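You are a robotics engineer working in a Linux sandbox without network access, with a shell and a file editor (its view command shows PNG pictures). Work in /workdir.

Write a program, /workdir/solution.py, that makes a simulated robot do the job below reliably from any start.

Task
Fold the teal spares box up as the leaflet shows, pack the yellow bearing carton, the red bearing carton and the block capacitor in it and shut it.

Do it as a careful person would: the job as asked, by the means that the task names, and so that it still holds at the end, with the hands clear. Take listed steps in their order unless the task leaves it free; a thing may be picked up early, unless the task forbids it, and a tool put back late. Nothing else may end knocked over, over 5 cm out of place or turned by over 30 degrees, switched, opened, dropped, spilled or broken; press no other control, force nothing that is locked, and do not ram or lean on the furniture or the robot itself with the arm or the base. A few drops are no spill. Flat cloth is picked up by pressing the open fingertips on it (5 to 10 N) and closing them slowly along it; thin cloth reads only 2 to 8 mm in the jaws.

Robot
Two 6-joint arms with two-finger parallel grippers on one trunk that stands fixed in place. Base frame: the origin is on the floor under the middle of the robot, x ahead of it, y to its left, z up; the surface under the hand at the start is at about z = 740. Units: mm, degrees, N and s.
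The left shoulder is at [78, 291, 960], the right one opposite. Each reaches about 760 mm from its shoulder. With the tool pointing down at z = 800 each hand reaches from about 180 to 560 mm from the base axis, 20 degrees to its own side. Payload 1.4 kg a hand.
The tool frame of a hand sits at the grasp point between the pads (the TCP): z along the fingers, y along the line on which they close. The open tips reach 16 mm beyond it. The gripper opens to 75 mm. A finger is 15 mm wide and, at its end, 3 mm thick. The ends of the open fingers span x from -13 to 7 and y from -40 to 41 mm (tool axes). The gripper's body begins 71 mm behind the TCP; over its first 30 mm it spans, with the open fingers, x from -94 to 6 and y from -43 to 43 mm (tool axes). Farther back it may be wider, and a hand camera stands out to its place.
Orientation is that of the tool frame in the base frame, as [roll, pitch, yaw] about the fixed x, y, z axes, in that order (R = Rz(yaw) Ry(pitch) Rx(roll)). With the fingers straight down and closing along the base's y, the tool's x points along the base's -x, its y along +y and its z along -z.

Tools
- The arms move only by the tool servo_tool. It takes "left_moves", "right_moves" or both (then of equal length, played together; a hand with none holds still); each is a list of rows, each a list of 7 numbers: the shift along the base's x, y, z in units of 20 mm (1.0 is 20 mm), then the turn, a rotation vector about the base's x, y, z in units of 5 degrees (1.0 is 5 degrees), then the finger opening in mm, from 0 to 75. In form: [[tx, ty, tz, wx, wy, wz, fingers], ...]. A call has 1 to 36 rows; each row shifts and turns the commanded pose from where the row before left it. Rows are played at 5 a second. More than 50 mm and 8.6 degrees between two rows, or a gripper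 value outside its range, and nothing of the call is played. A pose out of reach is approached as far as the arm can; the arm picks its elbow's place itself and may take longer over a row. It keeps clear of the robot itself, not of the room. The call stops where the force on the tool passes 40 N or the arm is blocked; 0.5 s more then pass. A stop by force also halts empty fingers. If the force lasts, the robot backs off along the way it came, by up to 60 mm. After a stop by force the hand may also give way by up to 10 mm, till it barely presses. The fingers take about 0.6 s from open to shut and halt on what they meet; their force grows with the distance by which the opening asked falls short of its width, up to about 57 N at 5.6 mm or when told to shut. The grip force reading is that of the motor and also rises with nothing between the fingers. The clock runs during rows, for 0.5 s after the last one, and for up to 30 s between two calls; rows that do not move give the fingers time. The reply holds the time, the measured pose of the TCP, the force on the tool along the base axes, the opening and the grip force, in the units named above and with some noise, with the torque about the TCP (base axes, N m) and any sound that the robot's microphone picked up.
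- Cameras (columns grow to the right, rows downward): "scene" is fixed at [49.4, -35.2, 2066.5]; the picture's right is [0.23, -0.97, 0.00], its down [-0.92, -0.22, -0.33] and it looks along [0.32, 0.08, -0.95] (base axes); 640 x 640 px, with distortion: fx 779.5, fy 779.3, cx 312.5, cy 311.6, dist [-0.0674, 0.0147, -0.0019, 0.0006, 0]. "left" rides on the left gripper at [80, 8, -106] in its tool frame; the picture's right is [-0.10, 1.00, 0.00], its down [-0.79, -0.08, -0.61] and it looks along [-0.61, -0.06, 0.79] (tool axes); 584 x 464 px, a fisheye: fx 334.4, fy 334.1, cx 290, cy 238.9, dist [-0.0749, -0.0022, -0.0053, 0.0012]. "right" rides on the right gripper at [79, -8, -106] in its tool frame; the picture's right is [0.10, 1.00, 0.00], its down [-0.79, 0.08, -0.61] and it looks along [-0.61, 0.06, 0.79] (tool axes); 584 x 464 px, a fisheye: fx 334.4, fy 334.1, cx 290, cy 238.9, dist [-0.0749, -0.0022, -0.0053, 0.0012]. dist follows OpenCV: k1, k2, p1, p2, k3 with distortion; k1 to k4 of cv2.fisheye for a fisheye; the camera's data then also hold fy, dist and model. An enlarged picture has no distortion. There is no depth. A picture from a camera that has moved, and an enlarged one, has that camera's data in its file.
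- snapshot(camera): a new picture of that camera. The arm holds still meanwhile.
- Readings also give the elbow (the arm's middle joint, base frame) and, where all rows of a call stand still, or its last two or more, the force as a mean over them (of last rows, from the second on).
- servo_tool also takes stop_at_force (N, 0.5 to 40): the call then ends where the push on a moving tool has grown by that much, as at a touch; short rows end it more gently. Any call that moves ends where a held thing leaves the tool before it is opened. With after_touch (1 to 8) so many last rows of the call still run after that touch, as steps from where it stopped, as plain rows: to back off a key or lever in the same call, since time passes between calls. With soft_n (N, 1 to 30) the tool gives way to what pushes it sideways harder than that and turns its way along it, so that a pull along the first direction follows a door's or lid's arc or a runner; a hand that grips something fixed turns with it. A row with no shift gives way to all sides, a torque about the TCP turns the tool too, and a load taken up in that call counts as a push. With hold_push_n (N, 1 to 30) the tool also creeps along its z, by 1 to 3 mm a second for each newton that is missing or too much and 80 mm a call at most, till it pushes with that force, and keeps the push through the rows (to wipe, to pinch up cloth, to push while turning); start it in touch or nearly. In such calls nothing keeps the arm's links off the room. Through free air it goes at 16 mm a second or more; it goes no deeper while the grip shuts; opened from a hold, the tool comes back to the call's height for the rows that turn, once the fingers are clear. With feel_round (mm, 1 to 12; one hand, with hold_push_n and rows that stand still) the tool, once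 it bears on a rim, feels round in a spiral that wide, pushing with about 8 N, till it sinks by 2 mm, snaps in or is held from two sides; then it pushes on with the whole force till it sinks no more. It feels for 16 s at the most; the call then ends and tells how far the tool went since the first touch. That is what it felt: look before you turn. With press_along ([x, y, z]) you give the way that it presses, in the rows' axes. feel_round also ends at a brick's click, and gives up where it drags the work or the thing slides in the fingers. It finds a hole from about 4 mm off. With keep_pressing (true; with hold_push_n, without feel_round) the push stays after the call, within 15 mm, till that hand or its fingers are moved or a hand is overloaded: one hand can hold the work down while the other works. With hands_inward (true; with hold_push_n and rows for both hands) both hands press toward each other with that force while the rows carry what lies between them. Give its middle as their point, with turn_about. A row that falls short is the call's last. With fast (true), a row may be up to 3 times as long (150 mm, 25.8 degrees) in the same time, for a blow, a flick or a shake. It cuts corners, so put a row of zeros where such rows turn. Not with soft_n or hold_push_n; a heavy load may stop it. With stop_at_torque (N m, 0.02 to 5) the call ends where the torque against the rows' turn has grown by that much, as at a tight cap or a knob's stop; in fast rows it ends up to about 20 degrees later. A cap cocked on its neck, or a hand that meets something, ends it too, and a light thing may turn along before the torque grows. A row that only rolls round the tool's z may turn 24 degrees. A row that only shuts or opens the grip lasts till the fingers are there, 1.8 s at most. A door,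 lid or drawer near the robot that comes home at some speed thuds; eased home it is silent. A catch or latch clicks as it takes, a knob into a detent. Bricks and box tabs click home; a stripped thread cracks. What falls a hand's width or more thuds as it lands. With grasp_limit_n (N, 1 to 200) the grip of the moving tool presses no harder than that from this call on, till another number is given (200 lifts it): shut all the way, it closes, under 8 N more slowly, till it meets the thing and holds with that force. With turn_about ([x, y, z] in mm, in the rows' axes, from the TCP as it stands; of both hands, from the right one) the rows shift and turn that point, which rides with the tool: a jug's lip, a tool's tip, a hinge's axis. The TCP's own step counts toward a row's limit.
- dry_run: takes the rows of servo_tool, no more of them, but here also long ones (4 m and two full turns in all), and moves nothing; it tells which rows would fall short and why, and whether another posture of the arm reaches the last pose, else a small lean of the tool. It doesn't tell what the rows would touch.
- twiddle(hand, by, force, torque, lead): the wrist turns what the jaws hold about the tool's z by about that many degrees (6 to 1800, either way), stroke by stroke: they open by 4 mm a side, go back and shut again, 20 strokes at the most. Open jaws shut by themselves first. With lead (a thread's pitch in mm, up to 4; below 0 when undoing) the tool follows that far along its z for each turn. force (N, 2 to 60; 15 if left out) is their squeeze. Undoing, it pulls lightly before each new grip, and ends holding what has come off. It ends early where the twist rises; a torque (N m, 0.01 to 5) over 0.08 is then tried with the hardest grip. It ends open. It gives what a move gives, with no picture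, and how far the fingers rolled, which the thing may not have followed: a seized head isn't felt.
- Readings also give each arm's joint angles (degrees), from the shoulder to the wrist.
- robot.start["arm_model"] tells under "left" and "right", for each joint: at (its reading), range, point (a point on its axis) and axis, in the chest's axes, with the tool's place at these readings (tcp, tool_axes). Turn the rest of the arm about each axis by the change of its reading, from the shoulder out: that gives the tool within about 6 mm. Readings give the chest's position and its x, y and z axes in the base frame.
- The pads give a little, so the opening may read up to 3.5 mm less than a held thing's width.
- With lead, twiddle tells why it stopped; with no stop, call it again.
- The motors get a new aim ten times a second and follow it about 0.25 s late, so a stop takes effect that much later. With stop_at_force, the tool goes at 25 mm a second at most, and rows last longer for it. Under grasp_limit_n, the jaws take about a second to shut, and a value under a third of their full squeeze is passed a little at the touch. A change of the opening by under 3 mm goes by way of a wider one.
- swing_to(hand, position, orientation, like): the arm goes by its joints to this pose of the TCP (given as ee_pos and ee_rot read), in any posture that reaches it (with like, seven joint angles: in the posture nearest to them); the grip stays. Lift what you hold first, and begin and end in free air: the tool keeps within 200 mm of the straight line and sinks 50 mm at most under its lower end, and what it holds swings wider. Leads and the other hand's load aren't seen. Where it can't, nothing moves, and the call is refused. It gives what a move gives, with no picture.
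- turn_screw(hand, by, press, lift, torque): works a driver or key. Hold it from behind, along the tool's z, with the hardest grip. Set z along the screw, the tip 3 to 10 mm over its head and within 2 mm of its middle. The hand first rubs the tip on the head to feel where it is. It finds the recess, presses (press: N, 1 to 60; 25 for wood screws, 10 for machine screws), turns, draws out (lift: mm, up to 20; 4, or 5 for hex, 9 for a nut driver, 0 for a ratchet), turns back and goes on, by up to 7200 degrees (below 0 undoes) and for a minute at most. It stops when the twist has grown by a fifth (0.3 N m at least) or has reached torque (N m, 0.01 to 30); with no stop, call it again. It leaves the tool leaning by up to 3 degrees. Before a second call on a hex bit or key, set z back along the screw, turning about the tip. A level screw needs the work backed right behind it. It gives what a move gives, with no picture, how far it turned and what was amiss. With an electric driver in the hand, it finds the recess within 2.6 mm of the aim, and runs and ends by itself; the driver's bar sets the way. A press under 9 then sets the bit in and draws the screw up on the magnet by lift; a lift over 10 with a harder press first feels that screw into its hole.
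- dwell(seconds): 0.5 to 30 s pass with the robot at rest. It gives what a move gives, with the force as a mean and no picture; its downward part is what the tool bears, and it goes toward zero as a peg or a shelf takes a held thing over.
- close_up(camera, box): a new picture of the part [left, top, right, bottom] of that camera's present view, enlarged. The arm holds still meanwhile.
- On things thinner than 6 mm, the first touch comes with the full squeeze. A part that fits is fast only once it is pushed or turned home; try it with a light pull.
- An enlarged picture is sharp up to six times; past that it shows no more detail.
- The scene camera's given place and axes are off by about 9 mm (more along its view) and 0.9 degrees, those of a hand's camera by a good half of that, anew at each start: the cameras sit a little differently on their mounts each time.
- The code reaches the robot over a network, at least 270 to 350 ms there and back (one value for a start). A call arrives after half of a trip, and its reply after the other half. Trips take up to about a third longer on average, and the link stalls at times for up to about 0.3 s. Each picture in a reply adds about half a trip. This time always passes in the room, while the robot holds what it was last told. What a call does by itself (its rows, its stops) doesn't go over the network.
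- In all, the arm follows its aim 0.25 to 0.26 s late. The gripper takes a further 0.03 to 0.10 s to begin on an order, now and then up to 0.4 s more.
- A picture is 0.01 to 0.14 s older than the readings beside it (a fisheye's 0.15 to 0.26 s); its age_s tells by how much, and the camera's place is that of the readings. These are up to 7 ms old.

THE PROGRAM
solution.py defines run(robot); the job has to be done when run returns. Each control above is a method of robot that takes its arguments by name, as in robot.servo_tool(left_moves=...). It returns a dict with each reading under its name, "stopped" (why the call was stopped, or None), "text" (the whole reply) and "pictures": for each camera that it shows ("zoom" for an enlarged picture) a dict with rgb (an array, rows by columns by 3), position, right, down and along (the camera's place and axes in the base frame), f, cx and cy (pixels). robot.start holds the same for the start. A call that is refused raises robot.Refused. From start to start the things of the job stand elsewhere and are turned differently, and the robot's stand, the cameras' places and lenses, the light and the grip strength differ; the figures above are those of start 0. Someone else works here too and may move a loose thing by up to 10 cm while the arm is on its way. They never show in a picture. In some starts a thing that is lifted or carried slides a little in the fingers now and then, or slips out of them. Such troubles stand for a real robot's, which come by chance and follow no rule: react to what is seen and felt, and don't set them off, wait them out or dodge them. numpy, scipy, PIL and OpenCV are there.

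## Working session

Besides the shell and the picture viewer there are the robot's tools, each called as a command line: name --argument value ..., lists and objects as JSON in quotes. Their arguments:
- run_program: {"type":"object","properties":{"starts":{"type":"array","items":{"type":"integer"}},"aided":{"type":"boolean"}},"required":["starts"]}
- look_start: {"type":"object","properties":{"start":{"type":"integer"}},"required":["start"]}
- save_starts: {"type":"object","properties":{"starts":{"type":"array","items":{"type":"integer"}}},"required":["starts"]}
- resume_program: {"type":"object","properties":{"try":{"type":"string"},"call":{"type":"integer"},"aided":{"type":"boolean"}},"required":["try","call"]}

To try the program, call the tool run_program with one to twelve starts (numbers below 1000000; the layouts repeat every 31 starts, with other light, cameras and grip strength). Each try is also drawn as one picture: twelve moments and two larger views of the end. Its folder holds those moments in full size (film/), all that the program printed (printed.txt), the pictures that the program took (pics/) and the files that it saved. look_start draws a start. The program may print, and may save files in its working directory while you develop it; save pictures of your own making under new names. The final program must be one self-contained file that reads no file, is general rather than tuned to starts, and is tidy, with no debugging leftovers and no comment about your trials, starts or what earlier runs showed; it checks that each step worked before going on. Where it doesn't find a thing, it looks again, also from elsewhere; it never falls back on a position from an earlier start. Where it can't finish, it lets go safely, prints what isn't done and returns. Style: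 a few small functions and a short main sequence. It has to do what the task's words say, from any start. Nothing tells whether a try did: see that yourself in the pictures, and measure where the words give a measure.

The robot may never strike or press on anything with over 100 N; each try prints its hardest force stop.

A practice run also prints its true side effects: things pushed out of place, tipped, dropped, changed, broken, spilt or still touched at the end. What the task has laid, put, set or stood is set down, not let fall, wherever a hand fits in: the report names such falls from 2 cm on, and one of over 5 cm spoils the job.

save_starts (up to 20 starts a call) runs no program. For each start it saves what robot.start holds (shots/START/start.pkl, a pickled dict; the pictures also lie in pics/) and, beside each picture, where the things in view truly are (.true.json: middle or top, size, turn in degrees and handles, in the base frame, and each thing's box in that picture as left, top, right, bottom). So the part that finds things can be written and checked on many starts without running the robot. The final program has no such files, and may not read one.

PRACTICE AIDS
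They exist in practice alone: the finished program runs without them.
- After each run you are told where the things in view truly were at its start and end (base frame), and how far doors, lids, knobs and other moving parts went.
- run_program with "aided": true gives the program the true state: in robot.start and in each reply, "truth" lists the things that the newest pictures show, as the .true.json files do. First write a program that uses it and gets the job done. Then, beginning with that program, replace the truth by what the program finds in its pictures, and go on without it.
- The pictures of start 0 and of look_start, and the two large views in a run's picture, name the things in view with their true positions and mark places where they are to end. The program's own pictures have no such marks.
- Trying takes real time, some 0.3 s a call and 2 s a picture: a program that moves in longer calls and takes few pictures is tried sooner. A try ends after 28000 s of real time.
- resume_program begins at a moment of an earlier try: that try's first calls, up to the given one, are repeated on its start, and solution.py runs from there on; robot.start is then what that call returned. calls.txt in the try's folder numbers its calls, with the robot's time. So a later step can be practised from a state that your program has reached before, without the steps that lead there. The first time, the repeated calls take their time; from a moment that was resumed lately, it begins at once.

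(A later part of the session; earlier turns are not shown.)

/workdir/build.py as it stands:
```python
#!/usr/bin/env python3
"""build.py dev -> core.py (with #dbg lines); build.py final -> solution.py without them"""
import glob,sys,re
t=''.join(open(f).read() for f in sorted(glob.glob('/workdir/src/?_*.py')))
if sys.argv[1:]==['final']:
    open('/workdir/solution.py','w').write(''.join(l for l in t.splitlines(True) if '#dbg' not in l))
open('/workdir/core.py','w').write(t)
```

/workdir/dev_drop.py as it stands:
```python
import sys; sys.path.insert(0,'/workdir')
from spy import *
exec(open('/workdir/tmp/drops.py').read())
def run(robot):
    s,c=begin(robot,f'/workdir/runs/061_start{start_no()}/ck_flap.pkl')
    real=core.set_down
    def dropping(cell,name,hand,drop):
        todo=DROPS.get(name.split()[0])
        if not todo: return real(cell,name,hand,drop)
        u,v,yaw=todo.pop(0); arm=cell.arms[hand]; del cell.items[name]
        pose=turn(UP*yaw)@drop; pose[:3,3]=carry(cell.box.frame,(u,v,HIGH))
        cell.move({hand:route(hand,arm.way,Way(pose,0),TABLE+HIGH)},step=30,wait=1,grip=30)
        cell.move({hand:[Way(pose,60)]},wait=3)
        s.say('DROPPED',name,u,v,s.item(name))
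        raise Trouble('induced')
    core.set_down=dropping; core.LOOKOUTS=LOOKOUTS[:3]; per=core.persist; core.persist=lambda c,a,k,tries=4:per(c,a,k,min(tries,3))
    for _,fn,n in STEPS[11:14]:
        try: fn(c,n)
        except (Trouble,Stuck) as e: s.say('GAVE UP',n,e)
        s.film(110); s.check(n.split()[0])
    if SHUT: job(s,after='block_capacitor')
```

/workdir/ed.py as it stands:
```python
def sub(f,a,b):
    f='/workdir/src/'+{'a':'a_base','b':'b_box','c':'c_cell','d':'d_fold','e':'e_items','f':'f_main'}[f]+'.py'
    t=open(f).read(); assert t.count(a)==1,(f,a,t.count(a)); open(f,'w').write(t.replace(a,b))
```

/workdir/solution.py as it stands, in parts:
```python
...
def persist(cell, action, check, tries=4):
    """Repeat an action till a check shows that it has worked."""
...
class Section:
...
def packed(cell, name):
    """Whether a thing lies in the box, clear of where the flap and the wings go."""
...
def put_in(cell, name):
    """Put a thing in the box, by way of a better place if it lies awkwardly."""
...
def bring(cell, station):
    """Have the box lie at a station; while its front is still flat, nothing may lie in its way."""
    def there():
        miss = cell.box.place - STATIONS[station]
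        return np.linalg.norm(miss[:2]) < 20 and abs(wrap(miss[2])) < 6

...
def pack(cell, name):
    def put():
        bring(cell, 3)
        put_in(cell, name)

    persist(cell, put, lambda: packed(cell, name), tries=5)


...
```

```bash
cd /workdir; cat src/d_fold.py
```

```text
# ---------------------------------------------------------------- folding

def crease_moment(angle):
    """N mm for each mm of a crease's length, while it is bent for the first time."""
    return np.interp(angle, [0, 10, 28, 60, 90, 180], [0, 1.1, 2.05, 1.65, 1.3, 1.15])


def along_and_normal(angle):
    return heading(angle)[:2], heading(angle + 90)[:2]


class Section:
    """A hand that works across one crease, in the upright plane through a point of it."""

    def __init__(self, cell, name, hand, camera, pitch=0):
        self.cell, self.name, self.hand, self.frame = cell, name, hand, cell.box.frame
        panel = PANELS[name]
        self.camera, self.pitch, self.out = panel.out + camera, pitch, panel.out
        self.hinge = np.array([*panel.hinge, 6.3 * abs(np.sin(np.radians(pitch)))])
        self.outer = np.sign(aim((0, 0, 0), self.camera)[:3, 1] @ heading(self.out))
        outline = np.array(panel.outline) - panel.hinge
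        self.length = 46.5 if name == "inner wall" else (outline @ heading(self.out)[:2]).max()
        self.span = np.ptp(outline @ heading(self.out + 90)[:2])

    def finger(self, side, spot, lean, width, force=(0, 0), opening=None):
        """The way point with the outer (1) or inner (-1) finger's end at a spot (outward, up), leaning outward."""
        plane = np.stack([heading(self.out), UP], 1)
        pose = aim(self.hinge + plane @ spot, self.camera, self.pitch, lean, self.out)
        return way_in(self.frame, pose, width if opening is None else opening, plane @ force, side * self.outer * width / 2)

    def poker(self, spot, force=(0, 0)):
        """The way point with the shut fingers' end at a spot."""
        return self.finger(0, spot, 4, 0, force)

    def pushing(self, angle, share=1.0):
        """The way point that bends the panel at an angle: on its edge up to upright, then on its back."""
        along, normal = along_and_normal(angle)
        on_back = np.interp(angle, [75, 100], [0, 1])
        radius = self.length - 11 * on_back
        spot = CARD / 2 * ([0, 1] - normal) + radius * along + (1 - on_back) * np.array([3.5, -5]) - 2.5 * on_back * normal
        dip = np.interp(angle, [8, 20, 30, 60, 100, 180], [-18, -12, -4, 10, 14, 85])
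        force = crease_moment(max(angle, 22)) * self.span / radius / np.sin(np.radians(max(angle, 22) - dip))
        return self.poker(spot, -share * force * heading(dip)[:2])

    def move(self, ways, **how):
        self.cell.move({self.hand: ways}, **how)

    def look(self):
        self.frame = self.cell.sight(self.hand)


def nip(cell, *job, lean=18):
    """Press the blank down with one finger and lift a panel's edge with the other, till it stays a little raised."""
    work = Section(cell, *job)
    width = min(work.length + 27, OPEN)
    level = np.degrees(CARD / width)
    cell.send(work.hand, work.finger(-1, (-22, 62), level, width))
    work.look()
    landing = work.finger(-1, (-22, CARD), level, width)._replace(push=np.r_[-18 * UP, 0, 0, 0])
    press_down(cell, {work.hand: landing})
    felt = cell.arms[work.hand].pose @ np.linalg.inv(landing.pose)
    cell.robot.say("   felt", (cell.arms[work.hand].pose - landing.pose)[:3, 3], np.linalg.inv(cell.box.frame)[:3, :3] @ turn_between(landing.pose, cell.arms[work.hand].pose))  #dbg

    def pinching(angle, force, opening, both=0.0):
        way = work.finger(-1, (-22, CARD), angle, work.length + 21.5 + angle / 9, force, opening)
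        return Way(felt @ way.pose @ turn([0, min(angle + 18, 0) * 0.6, 0]), opening, way.push - np.r_[both * UP, 0, 0, 0])

    work.move([landing._replace(pose=felt @ landing.pose, push=pinching(level, (0, -13), 0, 5).push)])
    work.move([pinching(level, (-1, -13), 0, 5)], wait=4, grip=7)
    cell.box.expect_angle(work.name, 4, 4)
    work.move([pinching(level, (-3, -20), 0, 4)] * 5 + [pinching(angle, (-6, -25), 0) for angle in np.arange(-4, -lean - 1, -7)], grip=15)
    cell.box.expect_angle(work.name, 11, 3)
    work.move([pinching(-lean, (0, -force), OPEN) for force in (15, 5, 1)]
              + [work.finger(-1, (-22, 55), -8, work.length + 20, opening=OPEN)], step=13)


def take_hold(cell, hand, start, hold, force):
    """Bring one hand to the start of its work, and hold the blank down with the other."""
    other, (spot, *posture) = other_hand(hand), hold
    pose = aim((*spot, CARD), *posture)
    cell.travel(**{hand: start, other: raised(way_in(cell.box.frame, pose, 0), 62)})
    press_down(cell, {other: way_in(cell.sight(other), pose, 0, (0, 0, -force))})
    cell.holder = other


def push_over(cell, job, hold, goal, seconds, force, rest):
    """Push a raised edge toward its crease till the panel stands, then bend it on to a goal and keep it there a while."""
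    work = Section(cell, *job)
    take_hold(cell, work.hand, work.poker((work.length + 11, 62)), hold, 20)
    work.look()
    start, free = cell.box.angle(work.name), min(goal - 35, 100)
    ways = [work.pushing(angle) for angle in np.r_[20:70, 70:goal + 1:1.5] if angle > min(start, 90) - 10]
    if start < 30:
        press_down(cell, {work.hand: work.poker((work.length + 11, 0), (0, -2))})
        work.move([work.poker((work.length + 3, 0.5), (-push, -1.5)) for push in (0.5, 3, 6)]
                  + [work.pushing(angle) for angle in (8, 8, 12, 16, 20)], step=3)
    else:
        work.move([work.poker((work.length + 11, 30)), raised(ways[0], 0)], step=10)
    sweep(cell, work.hand, ways, 11)
    work.move([work.pushing(goal, force / np.linalg.norm(work.pushing(goal).push[:3]))], wait=5 * seconds)
    work.move([work.pushing(angle, 0.3) for angle in np.linspace(goal, free, 6)] + [work.pushing(free, 0)]
              + [work.poker((22 + 100 - free, height)) for height in (40, 70)], step=11)
    cell.box.expect_angle(work.name, rest, 5)
    for name, panel in PANELS.items():
        if panel.parent == work.name:
            cell.box.expect_angle(name, -5, 5)
    let_go(cell, [cell.holder], 62)


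def turn_ear(cell, name, hand, flip, hold):
    """Clamp an ear from above and turn it in, far past square."""
    panel = PANELS[name]
    sense, side = -np.sign(panel.hinge[0] * panel.hinge[1]), np.sign(panel.hinge[1])
    corner = np.array([panel.hinge[0], 76.5 * side, 0])
    start = np.clip(cell.box.angle(name), 30, 90)

    def clamping(angle, width, rise=0.0):
        toward = panel.out + sense * angle
        return way_in(cell.box.frame, aim(corner + 43 * heading(toward) + (30 + rise) * UP, toward + flip), width)

    def astride(rise):
        ear = carry(panel_poses(cell.box.shape)[NAMES.index(name)], corner + 43 * heading(panel.out) + (0, 38 * side, CARD / 2))
        way = clamping(start, 54, rise)
        across = way.pose[:3, 1]
        return way._replace(pose=shift(across * (across @ (ear - way.pose[:3, 3]))) @ way.pose)

    take_hold(cell, hand, astride(45), hold, 10)
    cell.sight(hand)
    cell.move({hand: [astride(25), astride(0)]}, step=9, wait=1)
    cell.move({hand: [clamping(start, 0)]}, wait=3, grip=30)
    cell.move({hand: [clamping(angle, 0, 1.5) for angle in np.linspace(start, 156, 24)]}, wait=30, grip=30)
    cell.move({hand: [clamping(angle, 0) for angle in np.linspace(156, 88, 10)]}, grip=30)
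    cell.move({hand: [clamping(88, 30), clamping(88, 30), clamping(88, 30, 45)]}, step=14)
    cell.box.expect_angle(name, 87)
    let_go(cell, [cell.holder], 62)


def drag(cell, goal):
    """Clamp a standing side from above and take the box by it to a place."""
    def carrying(work):
        held = np.linalg.inv(work.frame) @ work.finger(0, (0, 26), 0, 0).pose
        return [on_table(place) @ held for place in slide_path(cell.box.place, goal)]

    work = max((Section(cell, f"{side} side", hand, camera, pitch) for side in HANDS if cell.box.angle(f"{side} side") > 60
                for hand in HANDS for camera in (90, -90) for pitch in (-20, 0, 20)),
               key=lambda work: min(comfort(work.hand, carrying(work)).min(), 45) - abs(work.pitch) / 4)
    cell.robot.say("drag", work.name, work.hand, work.camera - work.out, work.pitch, comfort(work.hand, carrying(work)).min())  #dbg
    cell.send(work.hand, work.finger(0, (0, 75), 0, 50))
    work.look()
    work.move([work.finger(0, (0, 60), 0, 50), work.finger(0, (0, 26), 0, 50)], step=12)
    work.move([work.finger(0, (0, 26), 0, 0)], wait=4, grip=45)
    work.move([Way(pose, 0) for pose in carrying(work)], step=14, wait=1, grip=45)
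    cell.box.expect_place(goal)
    work.frame = cell.box.frame
    work.move([work.finger(0, (0, height), 0, 40) for height in (26, 26, 26, 75)], step=14)


def lifting(work, side, length, angle, lean, width, under):
    """The way point at which a leaning finger carries the end of a row of panels up about the first crease."""
    along, normal = along_and_normal(angle)
    spot = length * along + CARD / 2 * ([0, 1] - normal) - under * heading(90 - lean)[:2] + [3.5 * (side < 1), 0]
    force = crease_moment(0.75 * max(angle, 8)) * work.span / length
    return work.finger(side, spot, lean, width, force * normal - np.interp(angle, [0, 20, 50], [4, 3.5, 0]) * along)


def get_under(work, side, length, lean, width):
    press_down(work.cell, {work.hand: work.finger(side, (length + 10, 0.5), lean, width, (0, -2.5))})
    work.move([work.finger(side, (length + 3.5 * (side < 1) - 1, 1), lean, width, force) for force in ((-1, -2), (-3.5, -1))], step=3)


def rolling(work, angle):
    """The way point at which the inner finger rolls the inner wall over the top of the front wall."""
    along, normal = along_and_normal(90 + angle)
    spot = (-3.4, 49.5) + np.interp(angle, [50, 100], [24, 33]) * along - 4.8 * normal
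    force = np.interp(angle, [0, 20, 45, 100, 150], [3, 6, 9.5, 6.5, 6]) * (normal - 0.2 * along)
    return work.finger(-1, spot, np.interp(angle, [90, 150], [20, -4]), np.interp(angle, [90, 150], [45, 34]), force)


def raise_strip(work):
    """Push the straight strip up with the inner finger."""
    box = work.cell.box
    edge = carry(np.linalg.inv(box.frame) @ panel_poses(box.shape)[NAMES.index("inner wall")], (-173, 0, 0)) - work.hinge
    length, start = np.clip(np.linalg.norm(edge) + 2, 75, 100), np.degrees(np.arctan2(edge[2], -edge[0]))
    ways = [lifting(work, -1, length, angle, np.interp(angle, [40, 80], [24, 20]), np.interp(angle, [45, 85], [0, 45]),
                    np.interp(angle, [4, 60, 90], [6, 14, 25])) for angle in range(4, 91) if angle > min(start, 80) - 14]
    if start < 18:
        get_under(work, -1, length + 1.5, 24, 0)
    else:
        work.move([work.finger(-1, (115, 40), 24, 0), raised(ways[0], 0)], step=10)
    sweep(work.cell, work.hand, ways, 12)


def raise_hook(work):
    """Push a strip that has curled and sprung back up again with the outer finger."""
    start = np.clip(work.cell.box.angle("front wall") - 10, 14, 60)
    ways = [lifting(work, 1, 50, angle, 20, OPEN, 12) for angle in np.arange(start, 83, 0.7)]
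    work.move([work.finger(1, (66, 62), 20, OPEN), raised(ways[0], 0)], step=10)
    sweep(work.cell, work.hand, ways, 22)
    work.move([rolling(work, 95)], wait=2)


def lock_wall(work):
    """Squeeze and rock the rolled wall till its tabs click into their slots, and press its top down."""
    arm = work.cell.arms[work.hand]
    with suppress(Trouble):
        work.move([work.finger(-1, (-19, 20), -14, 30, (3, -5))], wait=1)
    work.move([work.finger(0, (-1, 22), -14, 0, (0, -4))], wait=6, grip=35)
    work.move([work.finger(0, (1, 22), -22, 0, (0, -9))], wait=3, grip=20)
    work.move([work.finger(0, (-1, 22), -12, 0, (0, -6))], wait=1, grip=12)
    here = work.finger(0, (-1, min(arm.pose[2, 3] - TABLE, 22)), -12, 0)
    work.move([here], grip=12)
    work.move([here._replace(width=36)] * 3 + [work.finger(0, (-3, 64), -6, 36)] * 2, step=16)
    top = Section(work.cell, work.name, work.hand, 135).finger(0, (-6, 51), 0, 0, (0, -6))
    press_down(work.cell, {work.hand: top})
    if (top.pose - arm.pose)[2, 3] < 6:
        work.move([top._replace(push=3 * top.push)], wait=3)
    work.move([raised(top, 0), raised(top, 30)], step=14)


def fold_front(cell, job, hold):
    """Roll the front wall over the ears and lock it, going on from whatever shape it is in."""
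    work = Section(cell, *job)
    take_hold(cell, work.hand, work.finger(-1, (111, 62), 24, 0), hold, 22)
    work.look()
    curled = cell.box.angle("wall top") + cell.box.angle("inner wall") > 85
    if curled and cell.box.angle("front wall") > 78:
        work.move([work.finger(0, (-10, height), -14, 50) for height in (75, 75, 24)], step=12)
    else:
        (raise_hook if curled else raise_strip)(work)
        sweep(cell, work.hand, [rolling(work, angle) for angle in range(95 * curled, 151)], 18)
    for name, angle in zip(STRIP, (89, 85, 94)):
        cell.box.expect_angle(name, angle, 2)
    for side in HANDS:
        cell.box.expect_angle(f"{side} side", 89, 2)
        cell.box.expect_angle(f"{side} front ear", 90, 1)
    lock_wall(work)
    let_go(cell, [cell.holder], 62)


AJAR = 64  # the lid's angle at which the flap's end is still clear above the front wall
SPAN = 62  # how far the jaws are open while they straddle the lid's end


def on_lid(wall, lid, far, under=0.0):
    """A spot so far along the lid and so far under its middle plane, with the back wall and the lid at these angles."""
    along, normal = along_and_normal(wall + lid)
    return (0, CARD / 2) + 48.2 * heading(wall)[:2] + far * along + under * normal


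def raise_lid(work):
    """Clamp the flap and swing the lid and the back wall up by it, till they stay raised."""
    flap = np.clip(work.cell.box.angle("flap"), 45, 62)

    def clamping(angle, width, rise=0.0, pull=0.0):
        along, normal = along_and_normal(angle)
        lean = 82 - flap - angle
        spot = on_lid(angle, 0, 133) + 17 * heading(angle + flap)[:2] + rise * heading(90 - lean)[:2]
        return work.finger(0, spot, lean, width, pull * (normal + 0.7 * along))

    work.move([clamping(0, 40, 45), clamping(0, 40)], step=10)
    work.move([clamping(0, 0)], wait=3, grip=40)
    work.move([clamping(angle, 0, 0, 1.5) for angle in range(3, 40, 3)], step=10, wait=15, grip=40)
    work.move([clamping(angle, 0) for angle in np.linspace(39, 15, 8)], step=12, grip=40)
    work.move([clamping(15, 44), clamping(15, 44), clamping(15, 44, 45)], step=12)
    work.move([work.finger(1, spot, 30, 70) for spot in ((240, 95), (192, 15))], step=14)


def lower_lid(work, clamp):
    """With the front wall clamped, fold the back wall up and the lid over, till the wings are inside.

    The finger slides toward the hinge as it pushes, which keeps the free box down on the table.
    """
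    cell, start = work.cell, work.cell.box.angle("back wall") + 0.7 * work.cell.box.angle("lid")

    def closing(lid, far=None, width=70):
        along, normal = along_and_normal(90 + lid)
        far = far or 118 - 0.45 * lid
        return work.finger(1, on_lid(90, lid, far, -3), 30, width, (180 - start) / far * (normal - 0.4 * along))

    cell.travel(**{work.hand: work.finger(0, (210, 70), 24, 40), clamp.hand: clamp.finger(0, (-3.4, 75), 0, 40)})
    cell.cruise[work.hand] = TABLE + 215
    clamp.look()
    clamp.move([clamp.finger(0, (-3.4, height), 0, 40) for height in (66, 24)], step=10)
    clamp.move([clamp.finger(0, (-3.4, 24), 0, 0, (0, -4))], wait=3)
    cell.holder = clamp.hand
    work.look()
    ways = [lifting(work, 1, 181, angle, 30, 70, 20) for angle in range(9, 91) if angle > min(start, 80) - 12]
    if start < 20:
        raise_lid(work)
    else:
        work.move([work.finger(1, (215, 70), 30, 70), raised(ways[0], 0)], step=14)
    cell.box.expect_angle("back wall", 47)
    cell.box.expect_angle("lid", 38)
    sweep(cell, work.hand, ways, 10)
    work.move([closing(lid) for lid in (0, 7, 14, 21, 28, 34, 34, 26, 18)], step=10)
    cell.holder = None
    clamp.move([clamp.finger(0, (-3.4, 24), 0, 28)] * 3 + [clamp.finger(0, (2, 66), 10, 28)] * 2 + [clamp.finger(0, (110, 70), 10, 28)], step=14)
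    cell.box.guesses = likely_angles("lid")
    work.move([closing(lid) for lid in np.linspace(18, 60, 10)], step=7, wait=5)
    cell.box.expect_angle("back wall", 87, 2)
    cell.box.expect_angle("lid", AJAR, 4)
    work.move([closing(60 - 5 * share, 91 - 28 * share, 70 - 70 * share) for share in np.linspace(0, 1, 13)], wait=1)


def plant(work, lean):
    """Plant the shut fingers on the table at the foot of a wall, as a stop for the box."""
    work.cell.travel(**{work.hand: work.finger(0, (28, 70), lean, 0)})
    work.look()
    press_down(work.cell, {work.hand: work.finger(0, (5, 0), lean, 0, (0, -18))})
    work.cell.holder = work.hand


def lower_sprung_lid(work, stop):
    """Push a lid that has sprung open just above its crease till the back wall stands, then hold it ajar."""
    cell, start, rest = work.cell, work.cell.box.angle("back wall"), work.cell.box.angle("lid")

    def pushing(wall, force):
        lid = np.interp(wall, [start, 88], [rest, AJAR - 2])
        return work.finger(0, on_lid(wall, lid, 20, -4), np.interp(wall, [60, 88], [38, 30]), 0, -force * heading(22)[:2])

    cell.travel(**{work.hand: shifted(pushing(start, 0), work.frame[:3, 0] * 25)})
    plant(stop, 40)
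    work.look()
    work.move([shifted(pushing(start, 0), work.frame[:3, 0] * 8)])
    sweep(cell, work.hand, [pushing(wall, 1 + (wall - start) / 12) for wall in np.arange(start - 6, 91)], 14)
    work.move([work.finger(0, on_lid(90, AJAR - 4, far, -4), 30, 0, force) for far, force in
               ((20, (-4, -2)), (40, (-3, -2.5)), (60, (-2, -2.5)), (58, (-1, -2.5)))], step=4, wait=1)
    cell.box.expect_angle("back wall", 87, 2)
    cell.box.expect_angle("lid", AJAR, 4)
    let_go(cell, [stop.hand], 10)
    stop.move([stop.finger(0, (110, 70), 25, 0)], step=14)


def steer(work, way, bias):
    """Take a hand to a way point under load, adding what it falls short by to a bias; False if it is held up."""
    across = work.frame[:3, 1]
    for _ in range(4):
        work.move([way._replace(pose=shift(bias) @ way.pose)], step=4)
        miss = (way.pose - work.cell.arms[work.hand].pose)[:3, 3]
        miss -= across * (across @ miss)
        work.cell.robot.say("   steer", miss @ work.frame[:3, :3], bias @ work.frame[:3, :3], *felt_angles(work))  #dbg
        if np.abs(miss).max() < 1.2 or np.abs(bias + miss).max() > 20:
            break
        bias += np.clip(0.8 * miss, -4, 4)
    return np.abs(miss).max() < 6


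def straddling(work, lid, flap, depth, push=0.0, press=1.0):
    """The way point with one finger pressing on the lid and the other's tip on the flap, so far under the lid."""
    along, normal = along_and_normal(87 + lid)
    cos, sin = heading(flap)[:2]
    spot = on_lid(87, lid, 133 + (depth * cos + CARD / 2) / sin, depth)
    lean = 93 - lid - np.degrees(np.arcsin((depth + CARD / 2) / SPAN))
    way = work.finger(-1, spot, lean, SPAN, -push * along)
    return way._replace(push=way.push + work.finger(1, spot, lean, SPAN, press * normal).push)


def felt_angles(work):
    """The angles of the lid and the flap, from where the straddling fingers have got to."""
    tips = carry(np.linalg.inv(work.frame) @ work.cell.arms[work.hand].pose, np.outer((1, -1), (0, work.outer * SPAN / 2, 0)))
    on_top, before = (tips - work.hinge)[:, ::2]
    out, up = on_top - on_lid(87, 80, 0, -CARD / 2)
    lid = 93 - np.degrees(np.arctan2(up, -out))
    beyond, under = np.array(along_and_normal(87 + lid)) @ (before - on_lid(87, lid, 133 + CARD / 2))
    return lid, np.degrees(np.arctan2(under, beyond))


def bending_flap(work, lid, rest, flap):
    """The way point that bends the flap from its rest to an angle; the tip keeps to its face, short of its edge."""
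    depth = np.interp(flap, [rest, 88], [min(40.3 * heading(rest)[1] - 5, 30), 30])
    return straddling(work, lid, flap, depth, np.interp(flap, [rest + 3, 80, 89, 102], [0, 2.5, 4, 4.8]))


def guide_flap(work, ajar, rest, goal):
    """Bend the flap to a goal and lower the lid; True if the flap has gone in behind the front wall."""
    box, bias = work.cell.box, np.zeros(3)
    work.move([bending_flap(work, ajar, rest, flap) for flap in np.linspace(rest - 5, 80, 4)], step=4)
    if not steer(work, bending_flap(work, ajar, rest, 89), bias):
        return False
    box.expect_angle("lid", ajar, 5)
    box.expect_angle("flap", 86, 10)
    work.look()
    ways = [bending_flap(work, ajar, rest, flap) for flap in (goal - 6, goal)]
    ways += [straddling(work, 73, goal, 29, 4.8, 2), straddling(work, 78, goal, 23, 5.3, 4)]
    if box.angle("back wall") + box.angle("lid") > 87 + ajar + 7 or not all(steer(work, way, bias) for way in ways):
        return False
    work.move([straddling(work, 84, 92, 13, 3, 6)], step=3, wait=2)
    lid, flap = felt_angles(work)
    work.cell.robot.say("   felt", lid, flap)  #dbg
    return lid > 80.5 and flap > 68


def tuck_flap(back, front, ajar):
    """Take the lid over with the jaws astride its end, stop the box from behind and guide the flap into it."""
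    cell = back.cell
    cell.travel(**{front.hand: shifted(bending_flap(front, AJAR, 58, 45), front.frame[:3, :3] @ (-20, 0, 38))})
    front.look()
    rest = np.clip(cell.box.angle("flap"), 48, 72)
    ready = bending_flap(front, AJAR, rest, rest - 12)
    front.move([raised(ready, 20), ready], wait=1)
    let_go(cell, [back.hand], 20)
    plant(back, 20)
    for goal in (102, 105, 109):
        if guide_flap(front, ajar, rest, goal):
            return
        front.move([straddling(front, AJAR, flap, 26) for flap in (88, 65, rest - 12)], step=4, wait=5)
        ajar = AJAR + 5
    raise Trouble("the flap would not go inside")


def press_lid(work):
    """Press the lid home with the finger that rests on it."""
    def pressing_at(lid, lean, force):
        return work.finger(1, on_lid(87, lid, 72, -CARD / 2), lean, SPAN, (0, -force))

    work.move([pressing_at(86, 4, 3.5)], step=4)
    steer(work, pressing_at(91, 5, 2.5), np.zeros(3))
    work.move([work.cell.arms[work.hand].way], wait=45)
    for name, angle, spread in (("back wall", 87.5, 1), ("lid", 91, 8), ("flap", 86, 1)):
        work.cell.box.expect_angle(name, angle, spread)
    let_go(work.cell, [work.hand], 60)
    let_go(work.cell, [other_hand(work.hand)], 90)
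```

```bash
cd /workdir; cp -r src tmp/src_063; python3 - <<'E'
from ed import sub
sub('e','    x, y, _ = cell.items.pop(name)\n','    x, y = cell.items.pop(name)[:2]\n')
sub('f','''def pack(cell, name):
    def put():
        bring(cell, 3)
        put_in(cell, name)

    persist(cell, put, lambda: packed(cell, name), tries=5)
''','''def pack(cell, name):
    """Put a thing in the box; if it falls in, it is taken up again and set in its slot, as long as it can be gripped there."""
    laid = False

    def put():
        nonlocal laid
        laid = False
        bring(cell, 3)
        put_in(cell, name)
        laid = True

    try:
        persist(cell, put, lambda: packed(cell, name) and laid, tries=5)
    except Stuck:
        if not packed(cell, name):
            raise
''')
E
grep -n "cell.items\|place_of" src/*.py | cut -c1-170; ./build.py
cat > tmp/drops.py <<'E'
DROPS={'yellow':[(-60,-10,10)],'red':[(10,15,35)],'block':[(45,-48,30)]}; SHUT=True
E
cp dev_drop.py solution.py
```

```text
src/e_items.py:80:        cell.items[name] = np.array(place)
src/e_items.py:84:def place_of(cell, name):
src/e_items.py:86:    if name in cell.items or any(spot_item(cell, name, hand) for hand in HANDS):
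src/e_items.py:87:        return cell.items[name]
src/e_items.py:92:                return cell.items[name]
src/e_items.py:104:            cell.items[name] = np.array(place)
src/e_items.py:122:    del cell.items[name]
src/e_items.py:123:    place_of(cell, name)
src/e_items.py:128:    return np.reshape([place for other, place in cell.items.items() if other != name], (-1, 4))
src/e_items.py:139:    x, y, angle, face = place_of(cell, name)
src/e_items.py:154:        before, grip = cell.items[name], best_grip(cell, name, hand, pitch)[1].pose
src/e_items.py:157:        if merit < -50 and np.linalg.norm((cell.items[name] - before)[:2]) > 25:
src/e_items.py:163:            across = size_on(ITEMS[name], cell.items[name][3])[:2]
src/e_items.py:173:    width, face = arm.width, cell.items.pop(name)[3]
src/e_items.py:184:    cell.items[name] = np.r_[drop[:2, 3], np.degrees(np.arctan2(drop[1, 1], drop[0, 1])), face]
src/e_items.py:224:    x, y = cell.items.pop(name)[:2]
src/e_items.py:232:    if place_of(cell, name)[0] < CHEST:
src/e_items.py:244:    if place_of(cell, name)[0] < CHEST:
src/e_items.py:249:        merit = 2 * parking_merit(cell, name, swept, point) - np.linalg.norm(place_of(cell, name)[:2] - point) / 15
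src/e_items.py:257:        point = place_of(cell, name)
src/e_items.py:270:    place = place_of(cell, name)
src/e_items.py:282:    if spare_reach(place_of(cell, name)) < 0 or plan()[0] < -60:
```

resume_program --try "061_start213" --call 353 --aided true

```text
start 213: the program ran to its end; ended at 1230 s after 261 calls; force stops 0; side effects: block capacitor was let fall 2 cm into its place; picture: runs/064_start213/film.png
truly, at the start (base frame, mm): teal spares box middle [382.0, -102.0, 741.0], turned 172.0 degrees; bearing carton middle [483.0, 325.0, 748.0], turned 52.0 degrees; teal spares box inside top [381.0, -104.0, 743.0], turned 172.0 degrees; bearing carton middle [498.0, 165.0, 748.0], turned -72.0 degrees; block capacitor middle [584.0, -357.0, 750.0], turned -26.0 degrees; teal spares box back wall middle [368.0, -197.0, 741.0], turned to -0.0 degrees (shut 90.0, open 0.0); teal spares box right back ear middle [269.0, -182.0, 741.0], turned to 0.0 degrees (shut 90.0, open 0.0); teal spares box lid middle [355.0, -287.0, 741.0], turned to 0.0 degrees (shut 90.0, open 0.0); teal spares box right lid wing middle [266.0, -277.0, 741.0], turned to 0.0 degrees (shut 90.0, open 0.0); teal spares box inner wall middle [403.0, 46.0, 741.0], turned to 0.0 degrees (shut 90.0, open 0.0); teal spares box right front ear middle [296.0, 8.0, 741.0], turned to -0.0 degrees (shut 90.0, open 0.0); teal spares box wall top middle [399.0, 20.0, 741.0], turned to -0.0 degrees (shut 90.0, open 0.0); teal spares box right side middle [282.0, -88.0, 741.0], turned to -0.0 degrees (shut 90.0, open 0.0); teal spares box front wall middle [395.0, -7.0, 741.0], turned to -0.0 degrees (shut 90.0, open 0.0); teal spares box left back ear middle [468.0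, -211.0, 741.0], turned to 0.0 degrees (shut 90.0, open 0.0); teal spares box left lid wing middle [444.0, -302.0, 741.0], turned to 0.0 degrees (shut 90.0, open 0.0)
truly, at the end (base frame, mm): teal spares box middle [314.0, 168.0, 741.0], turned 156.0 degrees; bearing carton middle [291.0, 198.0, 763.0], turned -21.0 degrees; teal spares box inside top [313.0, 166.0, 743.0], turned 156.0 degrees; bearing carton middle [351.0, 182.0, 751.0], turned 156.0 degrees; block capacitor middle [255.0, 157.0, 766.0], turned 62.0 degrees; teal spares box wall top middle [341.0, 231.0, 790.0], turned to 89.3 degrees (shut 90.0, open 0.0); teal spares box right front ear middle [298.0, 250.0, 766.0], turned to 89.6 degrees (shut 90.0, open 0.0); teal spares box front wall middle [343.0, 234.0, 766.0], turned to 89.4 degrees (shut 90.0, open 0.0); teal spares box inner wall middle [340.0, 227.0, 766.0], turned to 89.9 degrees (shut 90.0, open 0.0); teal spares box lid flap middle [297.0, 129.0, 915.0], turned to 45.9 degrees (shut 90.0, open 0.0); teal spares box right side middle [244.0, 199.0, 766.0], turned to 89.2 degrees (shut 90.0, open 0.0); teal spares box right lid wing middle [222.0, 140.0, 840.0], turned to 87.6 degrees (shut 90.0, open 0.0); teal spares box lid middle [282.0, 94.0, 843.0], turned to 55.4 degrees (shut 90.0, open 0.0); teal spares box left side middle [384.0, 137.0, 766.0], turned to 89.5 degrees (shut 90.0, open 0.0); teal spares box left lid wing middle [355.0, 83.0, 840.0], turned to 92.3 degrees (shut 90.0, open 0.0); teal spares box right back ear middle [241.0, 125.0, 766.0], turned to 89.6 degrees (shut 90.0, open 0.0)
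truly, parts that move: teal spares box back wall turns from 90 (shut) to 0 (open) degrees: -0 at the start, -0 to 88.9 on the way, 52.5 at the end; teal spares box right back ear turns from 90 (shut) to 0 (open) degrees: 0 at the start, 0 to 90.1 on the way, 89.6 at the end; teal spares box lid turns from 90 (shut) to 0 (open) degrees: 0 at the start, -0.2 to 90.1 on the way, 55.4 at the end; teal spares box right lid wing turns from 90 (shut) to 0 (open) degrees: 0 at the start, 0 to 92.7 on the way, 87.6 at the end; teal spares box inner wall turns from 90 (shut) to 0 (open) degrees: 0 at the start, 0 to 90.5 on the way, 89.9 at the end; teal spares box right front ear turns from 90 (shut) to 0 (open) degrees: -0 at the start, -0 to 89.9 on the way, 89.6 at the end; teal spares box wall top turns from 90 (shut) to 0 (open) degrees: -0 at the start, -0 to 90.4 on the way, 89.3 at the end; teal spares box right side turns from 90 (shut) to 0 (open) degrees: -0 at the start, -0 to 89.4 on the way, 89.2 at the end
```

```bash
cd /workdir; grep -v "^[0-9]* [0-9]*s   \." runs/064_start213/out.txt | grep -v "steer\|sweep" | cut -c1-170 | head -120
```

```text
354 0s move yellow bearing carton left 10 46.1 [322.7 103.8 747.3]
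356 751s    spot yellow bearing carton left 96.1 [468.6 349.7 54.0 0.0] [483 325 748 52 0]
361 765s DROPPED yellow bearing carton -60 -10 [342 116 763 7 90]
361 765s TROUBLE induced (150, 0.0, [1])
362 765s film
365 771s look l 206 0.1 [13] [352.1 91.7 -85.6] off [3.3 0.5 -0.5 2.7 0.7 1.0] fw=89 wt=86 iw=94 flap=63 ls=88 lfe=81 lbe=88 lw=94 rs=91 rfe=82 rbe=88 rw=94
366 771s    spot yellow bearing carton left 84.6 [342.9 127.5 6.0 2.0] [342 116 763 7 90]
366 771s AGAIN
366 771s move yellow bearing carton left 0 56.6 [320.9 106.3 746.2]
368 776s    spot yellow bearing carton left 80.5 [343.0 121.3 6.0 2.0] [342 116 763 7 90]
373 784s look l 127 1.7 [36] [351.6 89.3 -85.1] off [3.6 0.2 0.2 2.4 0.7 0.7] fw=89 wt=86 iw=94 flap=63 ls=88 lfe=85 lbe=89 lw=94 rs=91 rfe=85 rbe=88 rw=94
378 794s    spot yellow bearing carton left 74.3 [316.3 104.6 0.0 2.0] [317 98 763 4 90]
380 797s look l 216 0.2 [11] [350.6 92.1 -84.8] off [3.3 -0.0 0.4 2.1 0.8 0.5] fw=89 wt=86 iw=94 flap=63 ls=89 lfe=84 lbe=89 lw=94 rs=91 rfe=84 rbe=88 rw=96
381 797s film
381 797s ===== yellow
381 797s move red bearing carton left 10 53.9 [378.9 111.8 747.3]
383 801s    spot red bearing carton left 95.5 [362.7 329.1 96.0 0.0] [375 313 748 94 0]
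388 815s DROPPED red bearing carton 10 15 [366 69 751 38 0]
388 815s TROUBLE induced (216, 0.2, [11])
389 815s film
392 820s look l 206 0.2 [2] [350.9 92.5 -84.8] off [3.2 -0.1 0.3 2.1 0.7 0.5] fw=89 wt=86 iw=94 flap=63 ls=89 lfe=84 lbe=89 lw=94 rs=91 rfe=84 rbe=89 rw=97
393 820s    spot red bearing carton left 93.9 [369.0 81.6 39.0 0.0] [366 69 751 38 0]
393 820s AGAIN
393 820s move red bearing carton left 10 55.3 [379.2 112.1 747.3]
395 824s    spot red bearing carton left 91.2 [370.4 74.5 129.0 0.0] [366 69 751 38 0]
400 834s look l 134 2.6 [37] [352.3 89.9 -84.9] off [3.4 -0.1 0.6 1.9 0.8 0.5] fw=89 wt=85 iw=94 flap=62 ls=90 lfe=85 lbe=89 lw=94 rs=89 rfe=85 rbe=89 rw=97
405 843s    spot red bearing carton left 87.8 [376.7 112.3 93.0 0.0] [377 105 751 2 0]
407 847s look l 198 0.4 [6] [352.1 90.9 -84.9] off [3.3 -0.2 0.6 1.7 0.8 0.5] fw=88 wt=85 iw=94 flap=61 ls=89 lfe=84 lbe=89 lw=94 rs=90 rfe=85 rbe=90 rw=99
408 847s film
408 847s ===== red
408 847s move block capacitor right 22 50.8 [355.4 54.0 748.6]
410 851s    spot block capacitor right 92.4 [603.3 -342.1 156.0 0.0] [584 -357 750 154 0]
415 868s DROPPED block capacitor 45 -48 [296 47 766 29 90]
415 868s TROUBLE induced (198, 0.4, [6])
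416 868s film
419 875s look l 193 0.5 [6] [352.3 91.0 -84.8] off [3.3 -0.3 0.5 1.8 0.7 0.5] fw=88 wt=85 iw=94 flap=60 ls=89 lfe=83 lbe=89 lw=94 rs=91 rfe=86 rbe=89 rw=102
420 875s    spot block capacitor left 0 [0.0 0.0 0.0 0.0] [296 47 766 29 90]
421 875s    spot block capacitor right 0 [0.0 0.0 0.0 0.0] [296 47 766 29 90]
423 880s    spot block capacitor left 63.0 [304.4 30.2 15.0 0.0] [296 47 766 29 90]
425 882s    spot block capacitor right 0 [0.0 0.0 0.0 0.0] [296 47 766 29 90]
427 885s    spot block capacitor left 0 [0.0 0.0 0.0 0.0] [296 47 766 29 90]
429 888s    spot block capacitor right 0 [0.0 0.0 0.0 0.0] [296 47 766 29 90]
431 891s    spot block capacitor left 68.5 [304.9 37.3 21.0 0.0] [296 47 766 29 90]
433 894s    spot block capacitor right 0 [0.0 0.0 0.0 0.0] [296 47 766 29 90]
433 894s TROUBLE the block capacitor was not found (193, 0.5, [6])
434 894s film
435 896s AGAIN
436 896s    spot block capacitor left 60.9 [305.3 30.7 87.0 0.0] [296 47 766 29 90]
437 896s    spot block capacitor right 0 [0.0 0.0 0.0 0.0] [296 47 766 29 90]
439 900s    spot block capacitor left 56.5 [304.3 30.8 87.0 0.0] [296 47 766 29 90]
441 902s    spot block capacitor right 0 [0.0 0.0 0.0 0.0] [296 47 766 29 90]
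443 905s    spot block capacitor left 0 [0.0 0.0 0.0 0.0] [296 47 766 29 90]
445 908s    spot block capacitor right 0 [0.0 0.0 0.0 0.0] [296 47 766 29 90]
447 911s    spot block capacitor left 67.1 [305.2 36.0 21.0 0.0] [296 47 766 29 90]
449 914s    spot block capacitor right 0 [0.0 0.0 0.0 0.0] [296 47 766 29 90]
449 914s TROUBLE the block capacitor was not found (193, 0.5, [6])
450 914s film
453 919s look l 210 0.6 [6] [352.3 91.3 -84.9] off [3.3 -0.3 0.5 1.9 0.6 0.5] fw=88 wt=86 iw=94 flap=60 ls=89 lfe=83 lbe=89 lw=94 rs=91 rfe=86 rbe=89 rw=104
454 919s    spot block capacitor left 0 [0.0 0.0 0.0 0.0] [296 47 766 29 90]
455 919s    spot block capacitor right 0 [0.0 0.0 0.0 0.0] [296 47 766 29 90]
457 923s    spot block capacitor left 69.0 [302.6 30.7 15.0 0.0] [296 47 766 29 90]
459 925s    spot block capacitor right 0 [0.0 0.0 0.0 0.0] [296 47 766 29 90]
461 928s    spot block capacitor left 0 [0.0 0.0 0.0 0.0] [296 47 766 29 90]
463 931s    spot block capacitor right 0 [0.0 0.0 0.0 0.0] [296 47 766 29 90]
465 934s    spot block capacitor left 60.5 [304.8 34.8 21.0 0.0] [296 47 766 29 90]
467 937s    spot block capacitor right 0 [0.0 0.0 0.0 0.0] [296 47 766 29 90]
467 937s TROUBLE the block capacitor was not found (210, 0.6, [6])
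468 937s film
469 940s AGAIN
470 940s    spot block capacitor left 60.7 [303.5 30.0 12.0 0.0] [296 47 766 29 90]
471 940s    spot block capacitor right 0 [0.0 0.0 0.0 0.0] [296 47 766 29 90]
473 943s    spot block capacitor left 0 [0.0 0.0 0.0 0.0] [296 47 766 29 90]
475 945s    spot block capacitor right 0 [0.0 0.0 0.0 0.0] [296 47 766 29 90]
477 948s    spot block capacitor left 0 [0.0 0.0 0.0 0.0] [296 47 766 29 90]
479 951s    spot block capacitor right 0 [0.0 0.0 0.0 0.0] [296 47 766 29 90]
481 954s    spot block capacitor left 72.6 [304.3 37.3 27.0 0.0] [296 47 766 29 90]
481 954s move block capacitor right 0 -11.4 [355.6 54.5 746.2]
483 958s    spot block capacitor right 0 [0.0 0.0 0.0 0.0] [296 47 766 29 90]
485 961s    spot block capacitor right 73.8 [307.0 66.9 30.0 2.0] [296 47 766 29 90]
487 964s    spot block capacitor right 0 [0.0 0.0 0.0 0.0] [296 47 766 29 90]
489 966s    spot block capacitor right 0 [0.0 0.0 0.0 0.0] [296 47 766 29 90]
490 966s    spot block capacitor left 57.7 [305.1 28.3 84.0 0.0] [296 47 766 29 90]
491 966s    spot block capacitor right 69.7 [307.6 64.9 27.0 2.0] [296 47 766 29 90]
493 971s    spot block capacitor left 59.6 [303.4 31.1 12.0 0.0] [296 47 766 29 90]
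495 973s    spot block capacitor right 0 [0.0 0.0 0.0 0.0] [296 47 766 29 90]
497 976s    spot block capacitor left 0 [0.0 0.0 0.0 0.0] [296 47 766 29 90]
499 979s    spot block capacitor right 0 [0.0 0.0 0.0 0.0] [296 47 766 29 90]
501 982s    spot block capacitor left 72.5 [304.2 38.5 21.0 0.0] [296 47 766 29 90]
504 988s    spot block capacitor right 0 [0.0 0.0 0.0 0.0] [296 47 766 29 90]
506 991s    spot block capacitor right 73.6 [307.1 66.0 30.0 2.0] [296 47 766 29 90]
508 993s    spot block capacitor right 0 [0.0 0.0 0.0 0.0] [296 47 766 29 90]
510 996s    spot block capacitor right 0 [0.0 0.0 0.0 0.0] [296 47 766 29 90]
511 996s    spot block capacitor left 0 [0.0 0.0 0.0 0.0] [296 47 766 29 90]
512 996s    spot block capacitor right 0 [0.0 0.0 0.0 0.0] [296 47 766 29 90]
514 1001s    spot block capacitor left 61.5 [305.3 32.0 15.0 0.0] [296 47 766 29 90]
516 1003s    spot block capacitor right 0 [0.0 0.0 0.0 0.0] [296 47 766 29 90]
518 1006s    spot block capacitor left 0 [0.0 0.0 0.0 0.0] [296 47 766 29 90]
520 1009s    spot block capacitor right 0 [0.0 0.0 0.0 0.0] [296 47 766 29 90]
522 1012s    spot block capacitor left 70.1 [303.7 37.9 21.0 0.0] [296 47 766 29 90]
523 1016s TROUBLE the block capacitor was not gripped (210, 0.6, [6])
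524 1016s film
528 1025s look l 213 0.8 [6] [352.4 91.7 -84.9] off [3.2 -0.4 0.5 2.0 0.6 0.5] fw=87 wt=86 iw=94 flap=59 ls=89 lfe=83 lbe=89 lw=94 rs=90 rfe=86 rbe=88 rw=105
528 1025s AGAIN
530 1027s look l 209 0.7 [5] [352.6 91.9 -84.9] off [3.2 -0.4 0.5 2.0 0.6 0.5] fw=87 wt=86 iw=94 flap=59 ls=89 lfe=83 lbe=89 lw=94 rs=90 rfe=86 rbe=88 rw=105
530 1027s GAVE UP block capacitor the block capacitor was not gripped
531 1027s film
531 1027s ===== block
533 1032s look l 144 1.9 [25] [351.2 91.2 -84.4] off [3.2 -0.3 0.2 2.0 0.5 -0.2] fw=87 wt=86 iw=94 flap=59 ls=88 lfe=82 lbe=90 lw=93 rs=90 rfe=86 rbe=88 rw=105
536 1036s look r 211 0.3 [26 26 32] [350.2 90.9 -84.9] off [1.6 -0.8 0.4 -3.6 -1.7 -2.6] fw=87 wt=87 iw=94 flap=64 ls=89 lfe=82 lbe=90 lw=93 rs=90 rfe=86 rbe=88 rw=94
555 1090s look l 120 0.3 [25 26 14] [350.7 104.1 -84.2] off [3.1 -0.2 0.5 1.9 0.4 -0.0] fw=88 wt=86 iw=94 bw=88 lid=57 flap=63 ls=88 lfe=83 lbe=90 lw=93 rs=90 rfe=86 rbe=
559 1100s look r 144 3.1 [43 43 48] [351.4 104.4 -84.2] off [1.7 -0.5 0.6 -3.5 -1.7 -2.7] fw=88 wt=86 iw=94 bw=89 lid=58 flap=63 ls=88 lfe=83 lbe=90 lw=94 rs=90 rfe=86 rb
567 1115s look l 123 2.0 [32] [352.2 104.5 -84.2] off [3.0 -0.2 0.6 2.0 0.4 -0.1] fw=89 wt=87 iw=94 bw=88 lid=59 flap=86 ls=88 lfe=83 lbe=90 lw=94 rs=90 rfe=86 rbe=87 rw=
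576 1128s TROUBLE a move was stopped: stopped in row 12 (left hand): the held thing left the tool; the commanded pose is now the measured one (123, 2.0, [32])
577 1128s film
583 1150s look l 149 4.1 [386 386 72 87 86 35] [322.8 188.9 -110.5] off [3.0 -0.2 -0.1 2.2 0.9 -0.3] fw=91 wt=86 iw=94 bw=97 lid=80 flap=29 ls=90 lfe=83 lbe=90 lw=94 rs=9
583 1150s AGAIN
585 1162s look l 196 1.7 [39 80 58 58] [323.4 189.6 -110.1] off [2.8 -0.1 -0.3 1.8 0.7 -0.6] fw=89 wt=85 iw=94 bw=80 lid=58 flap=38 ls=89 lfe=83 lbe=90 lw=94 rs=90 rfe=86
589 1172s look r 85 1.6 [75 75 34] [314.0 176.3 -111.4] off [1.3 -0.5 0.7 -3.5 -1.7 -3.0] fw=89 wt=85 iw=94 bw=80 lid=59 flap=38 ls=89 lfe=83 lbe=90 lw=94 rs=91 rfe=86 rb
590 1180s [139.3, -159.2, 1183.1]
right hand out of reach, approached as far as the arm can: row 2 (row 2: the arm would meet the robot's body; short by 9.0 mm and 0.0 degrees)
```

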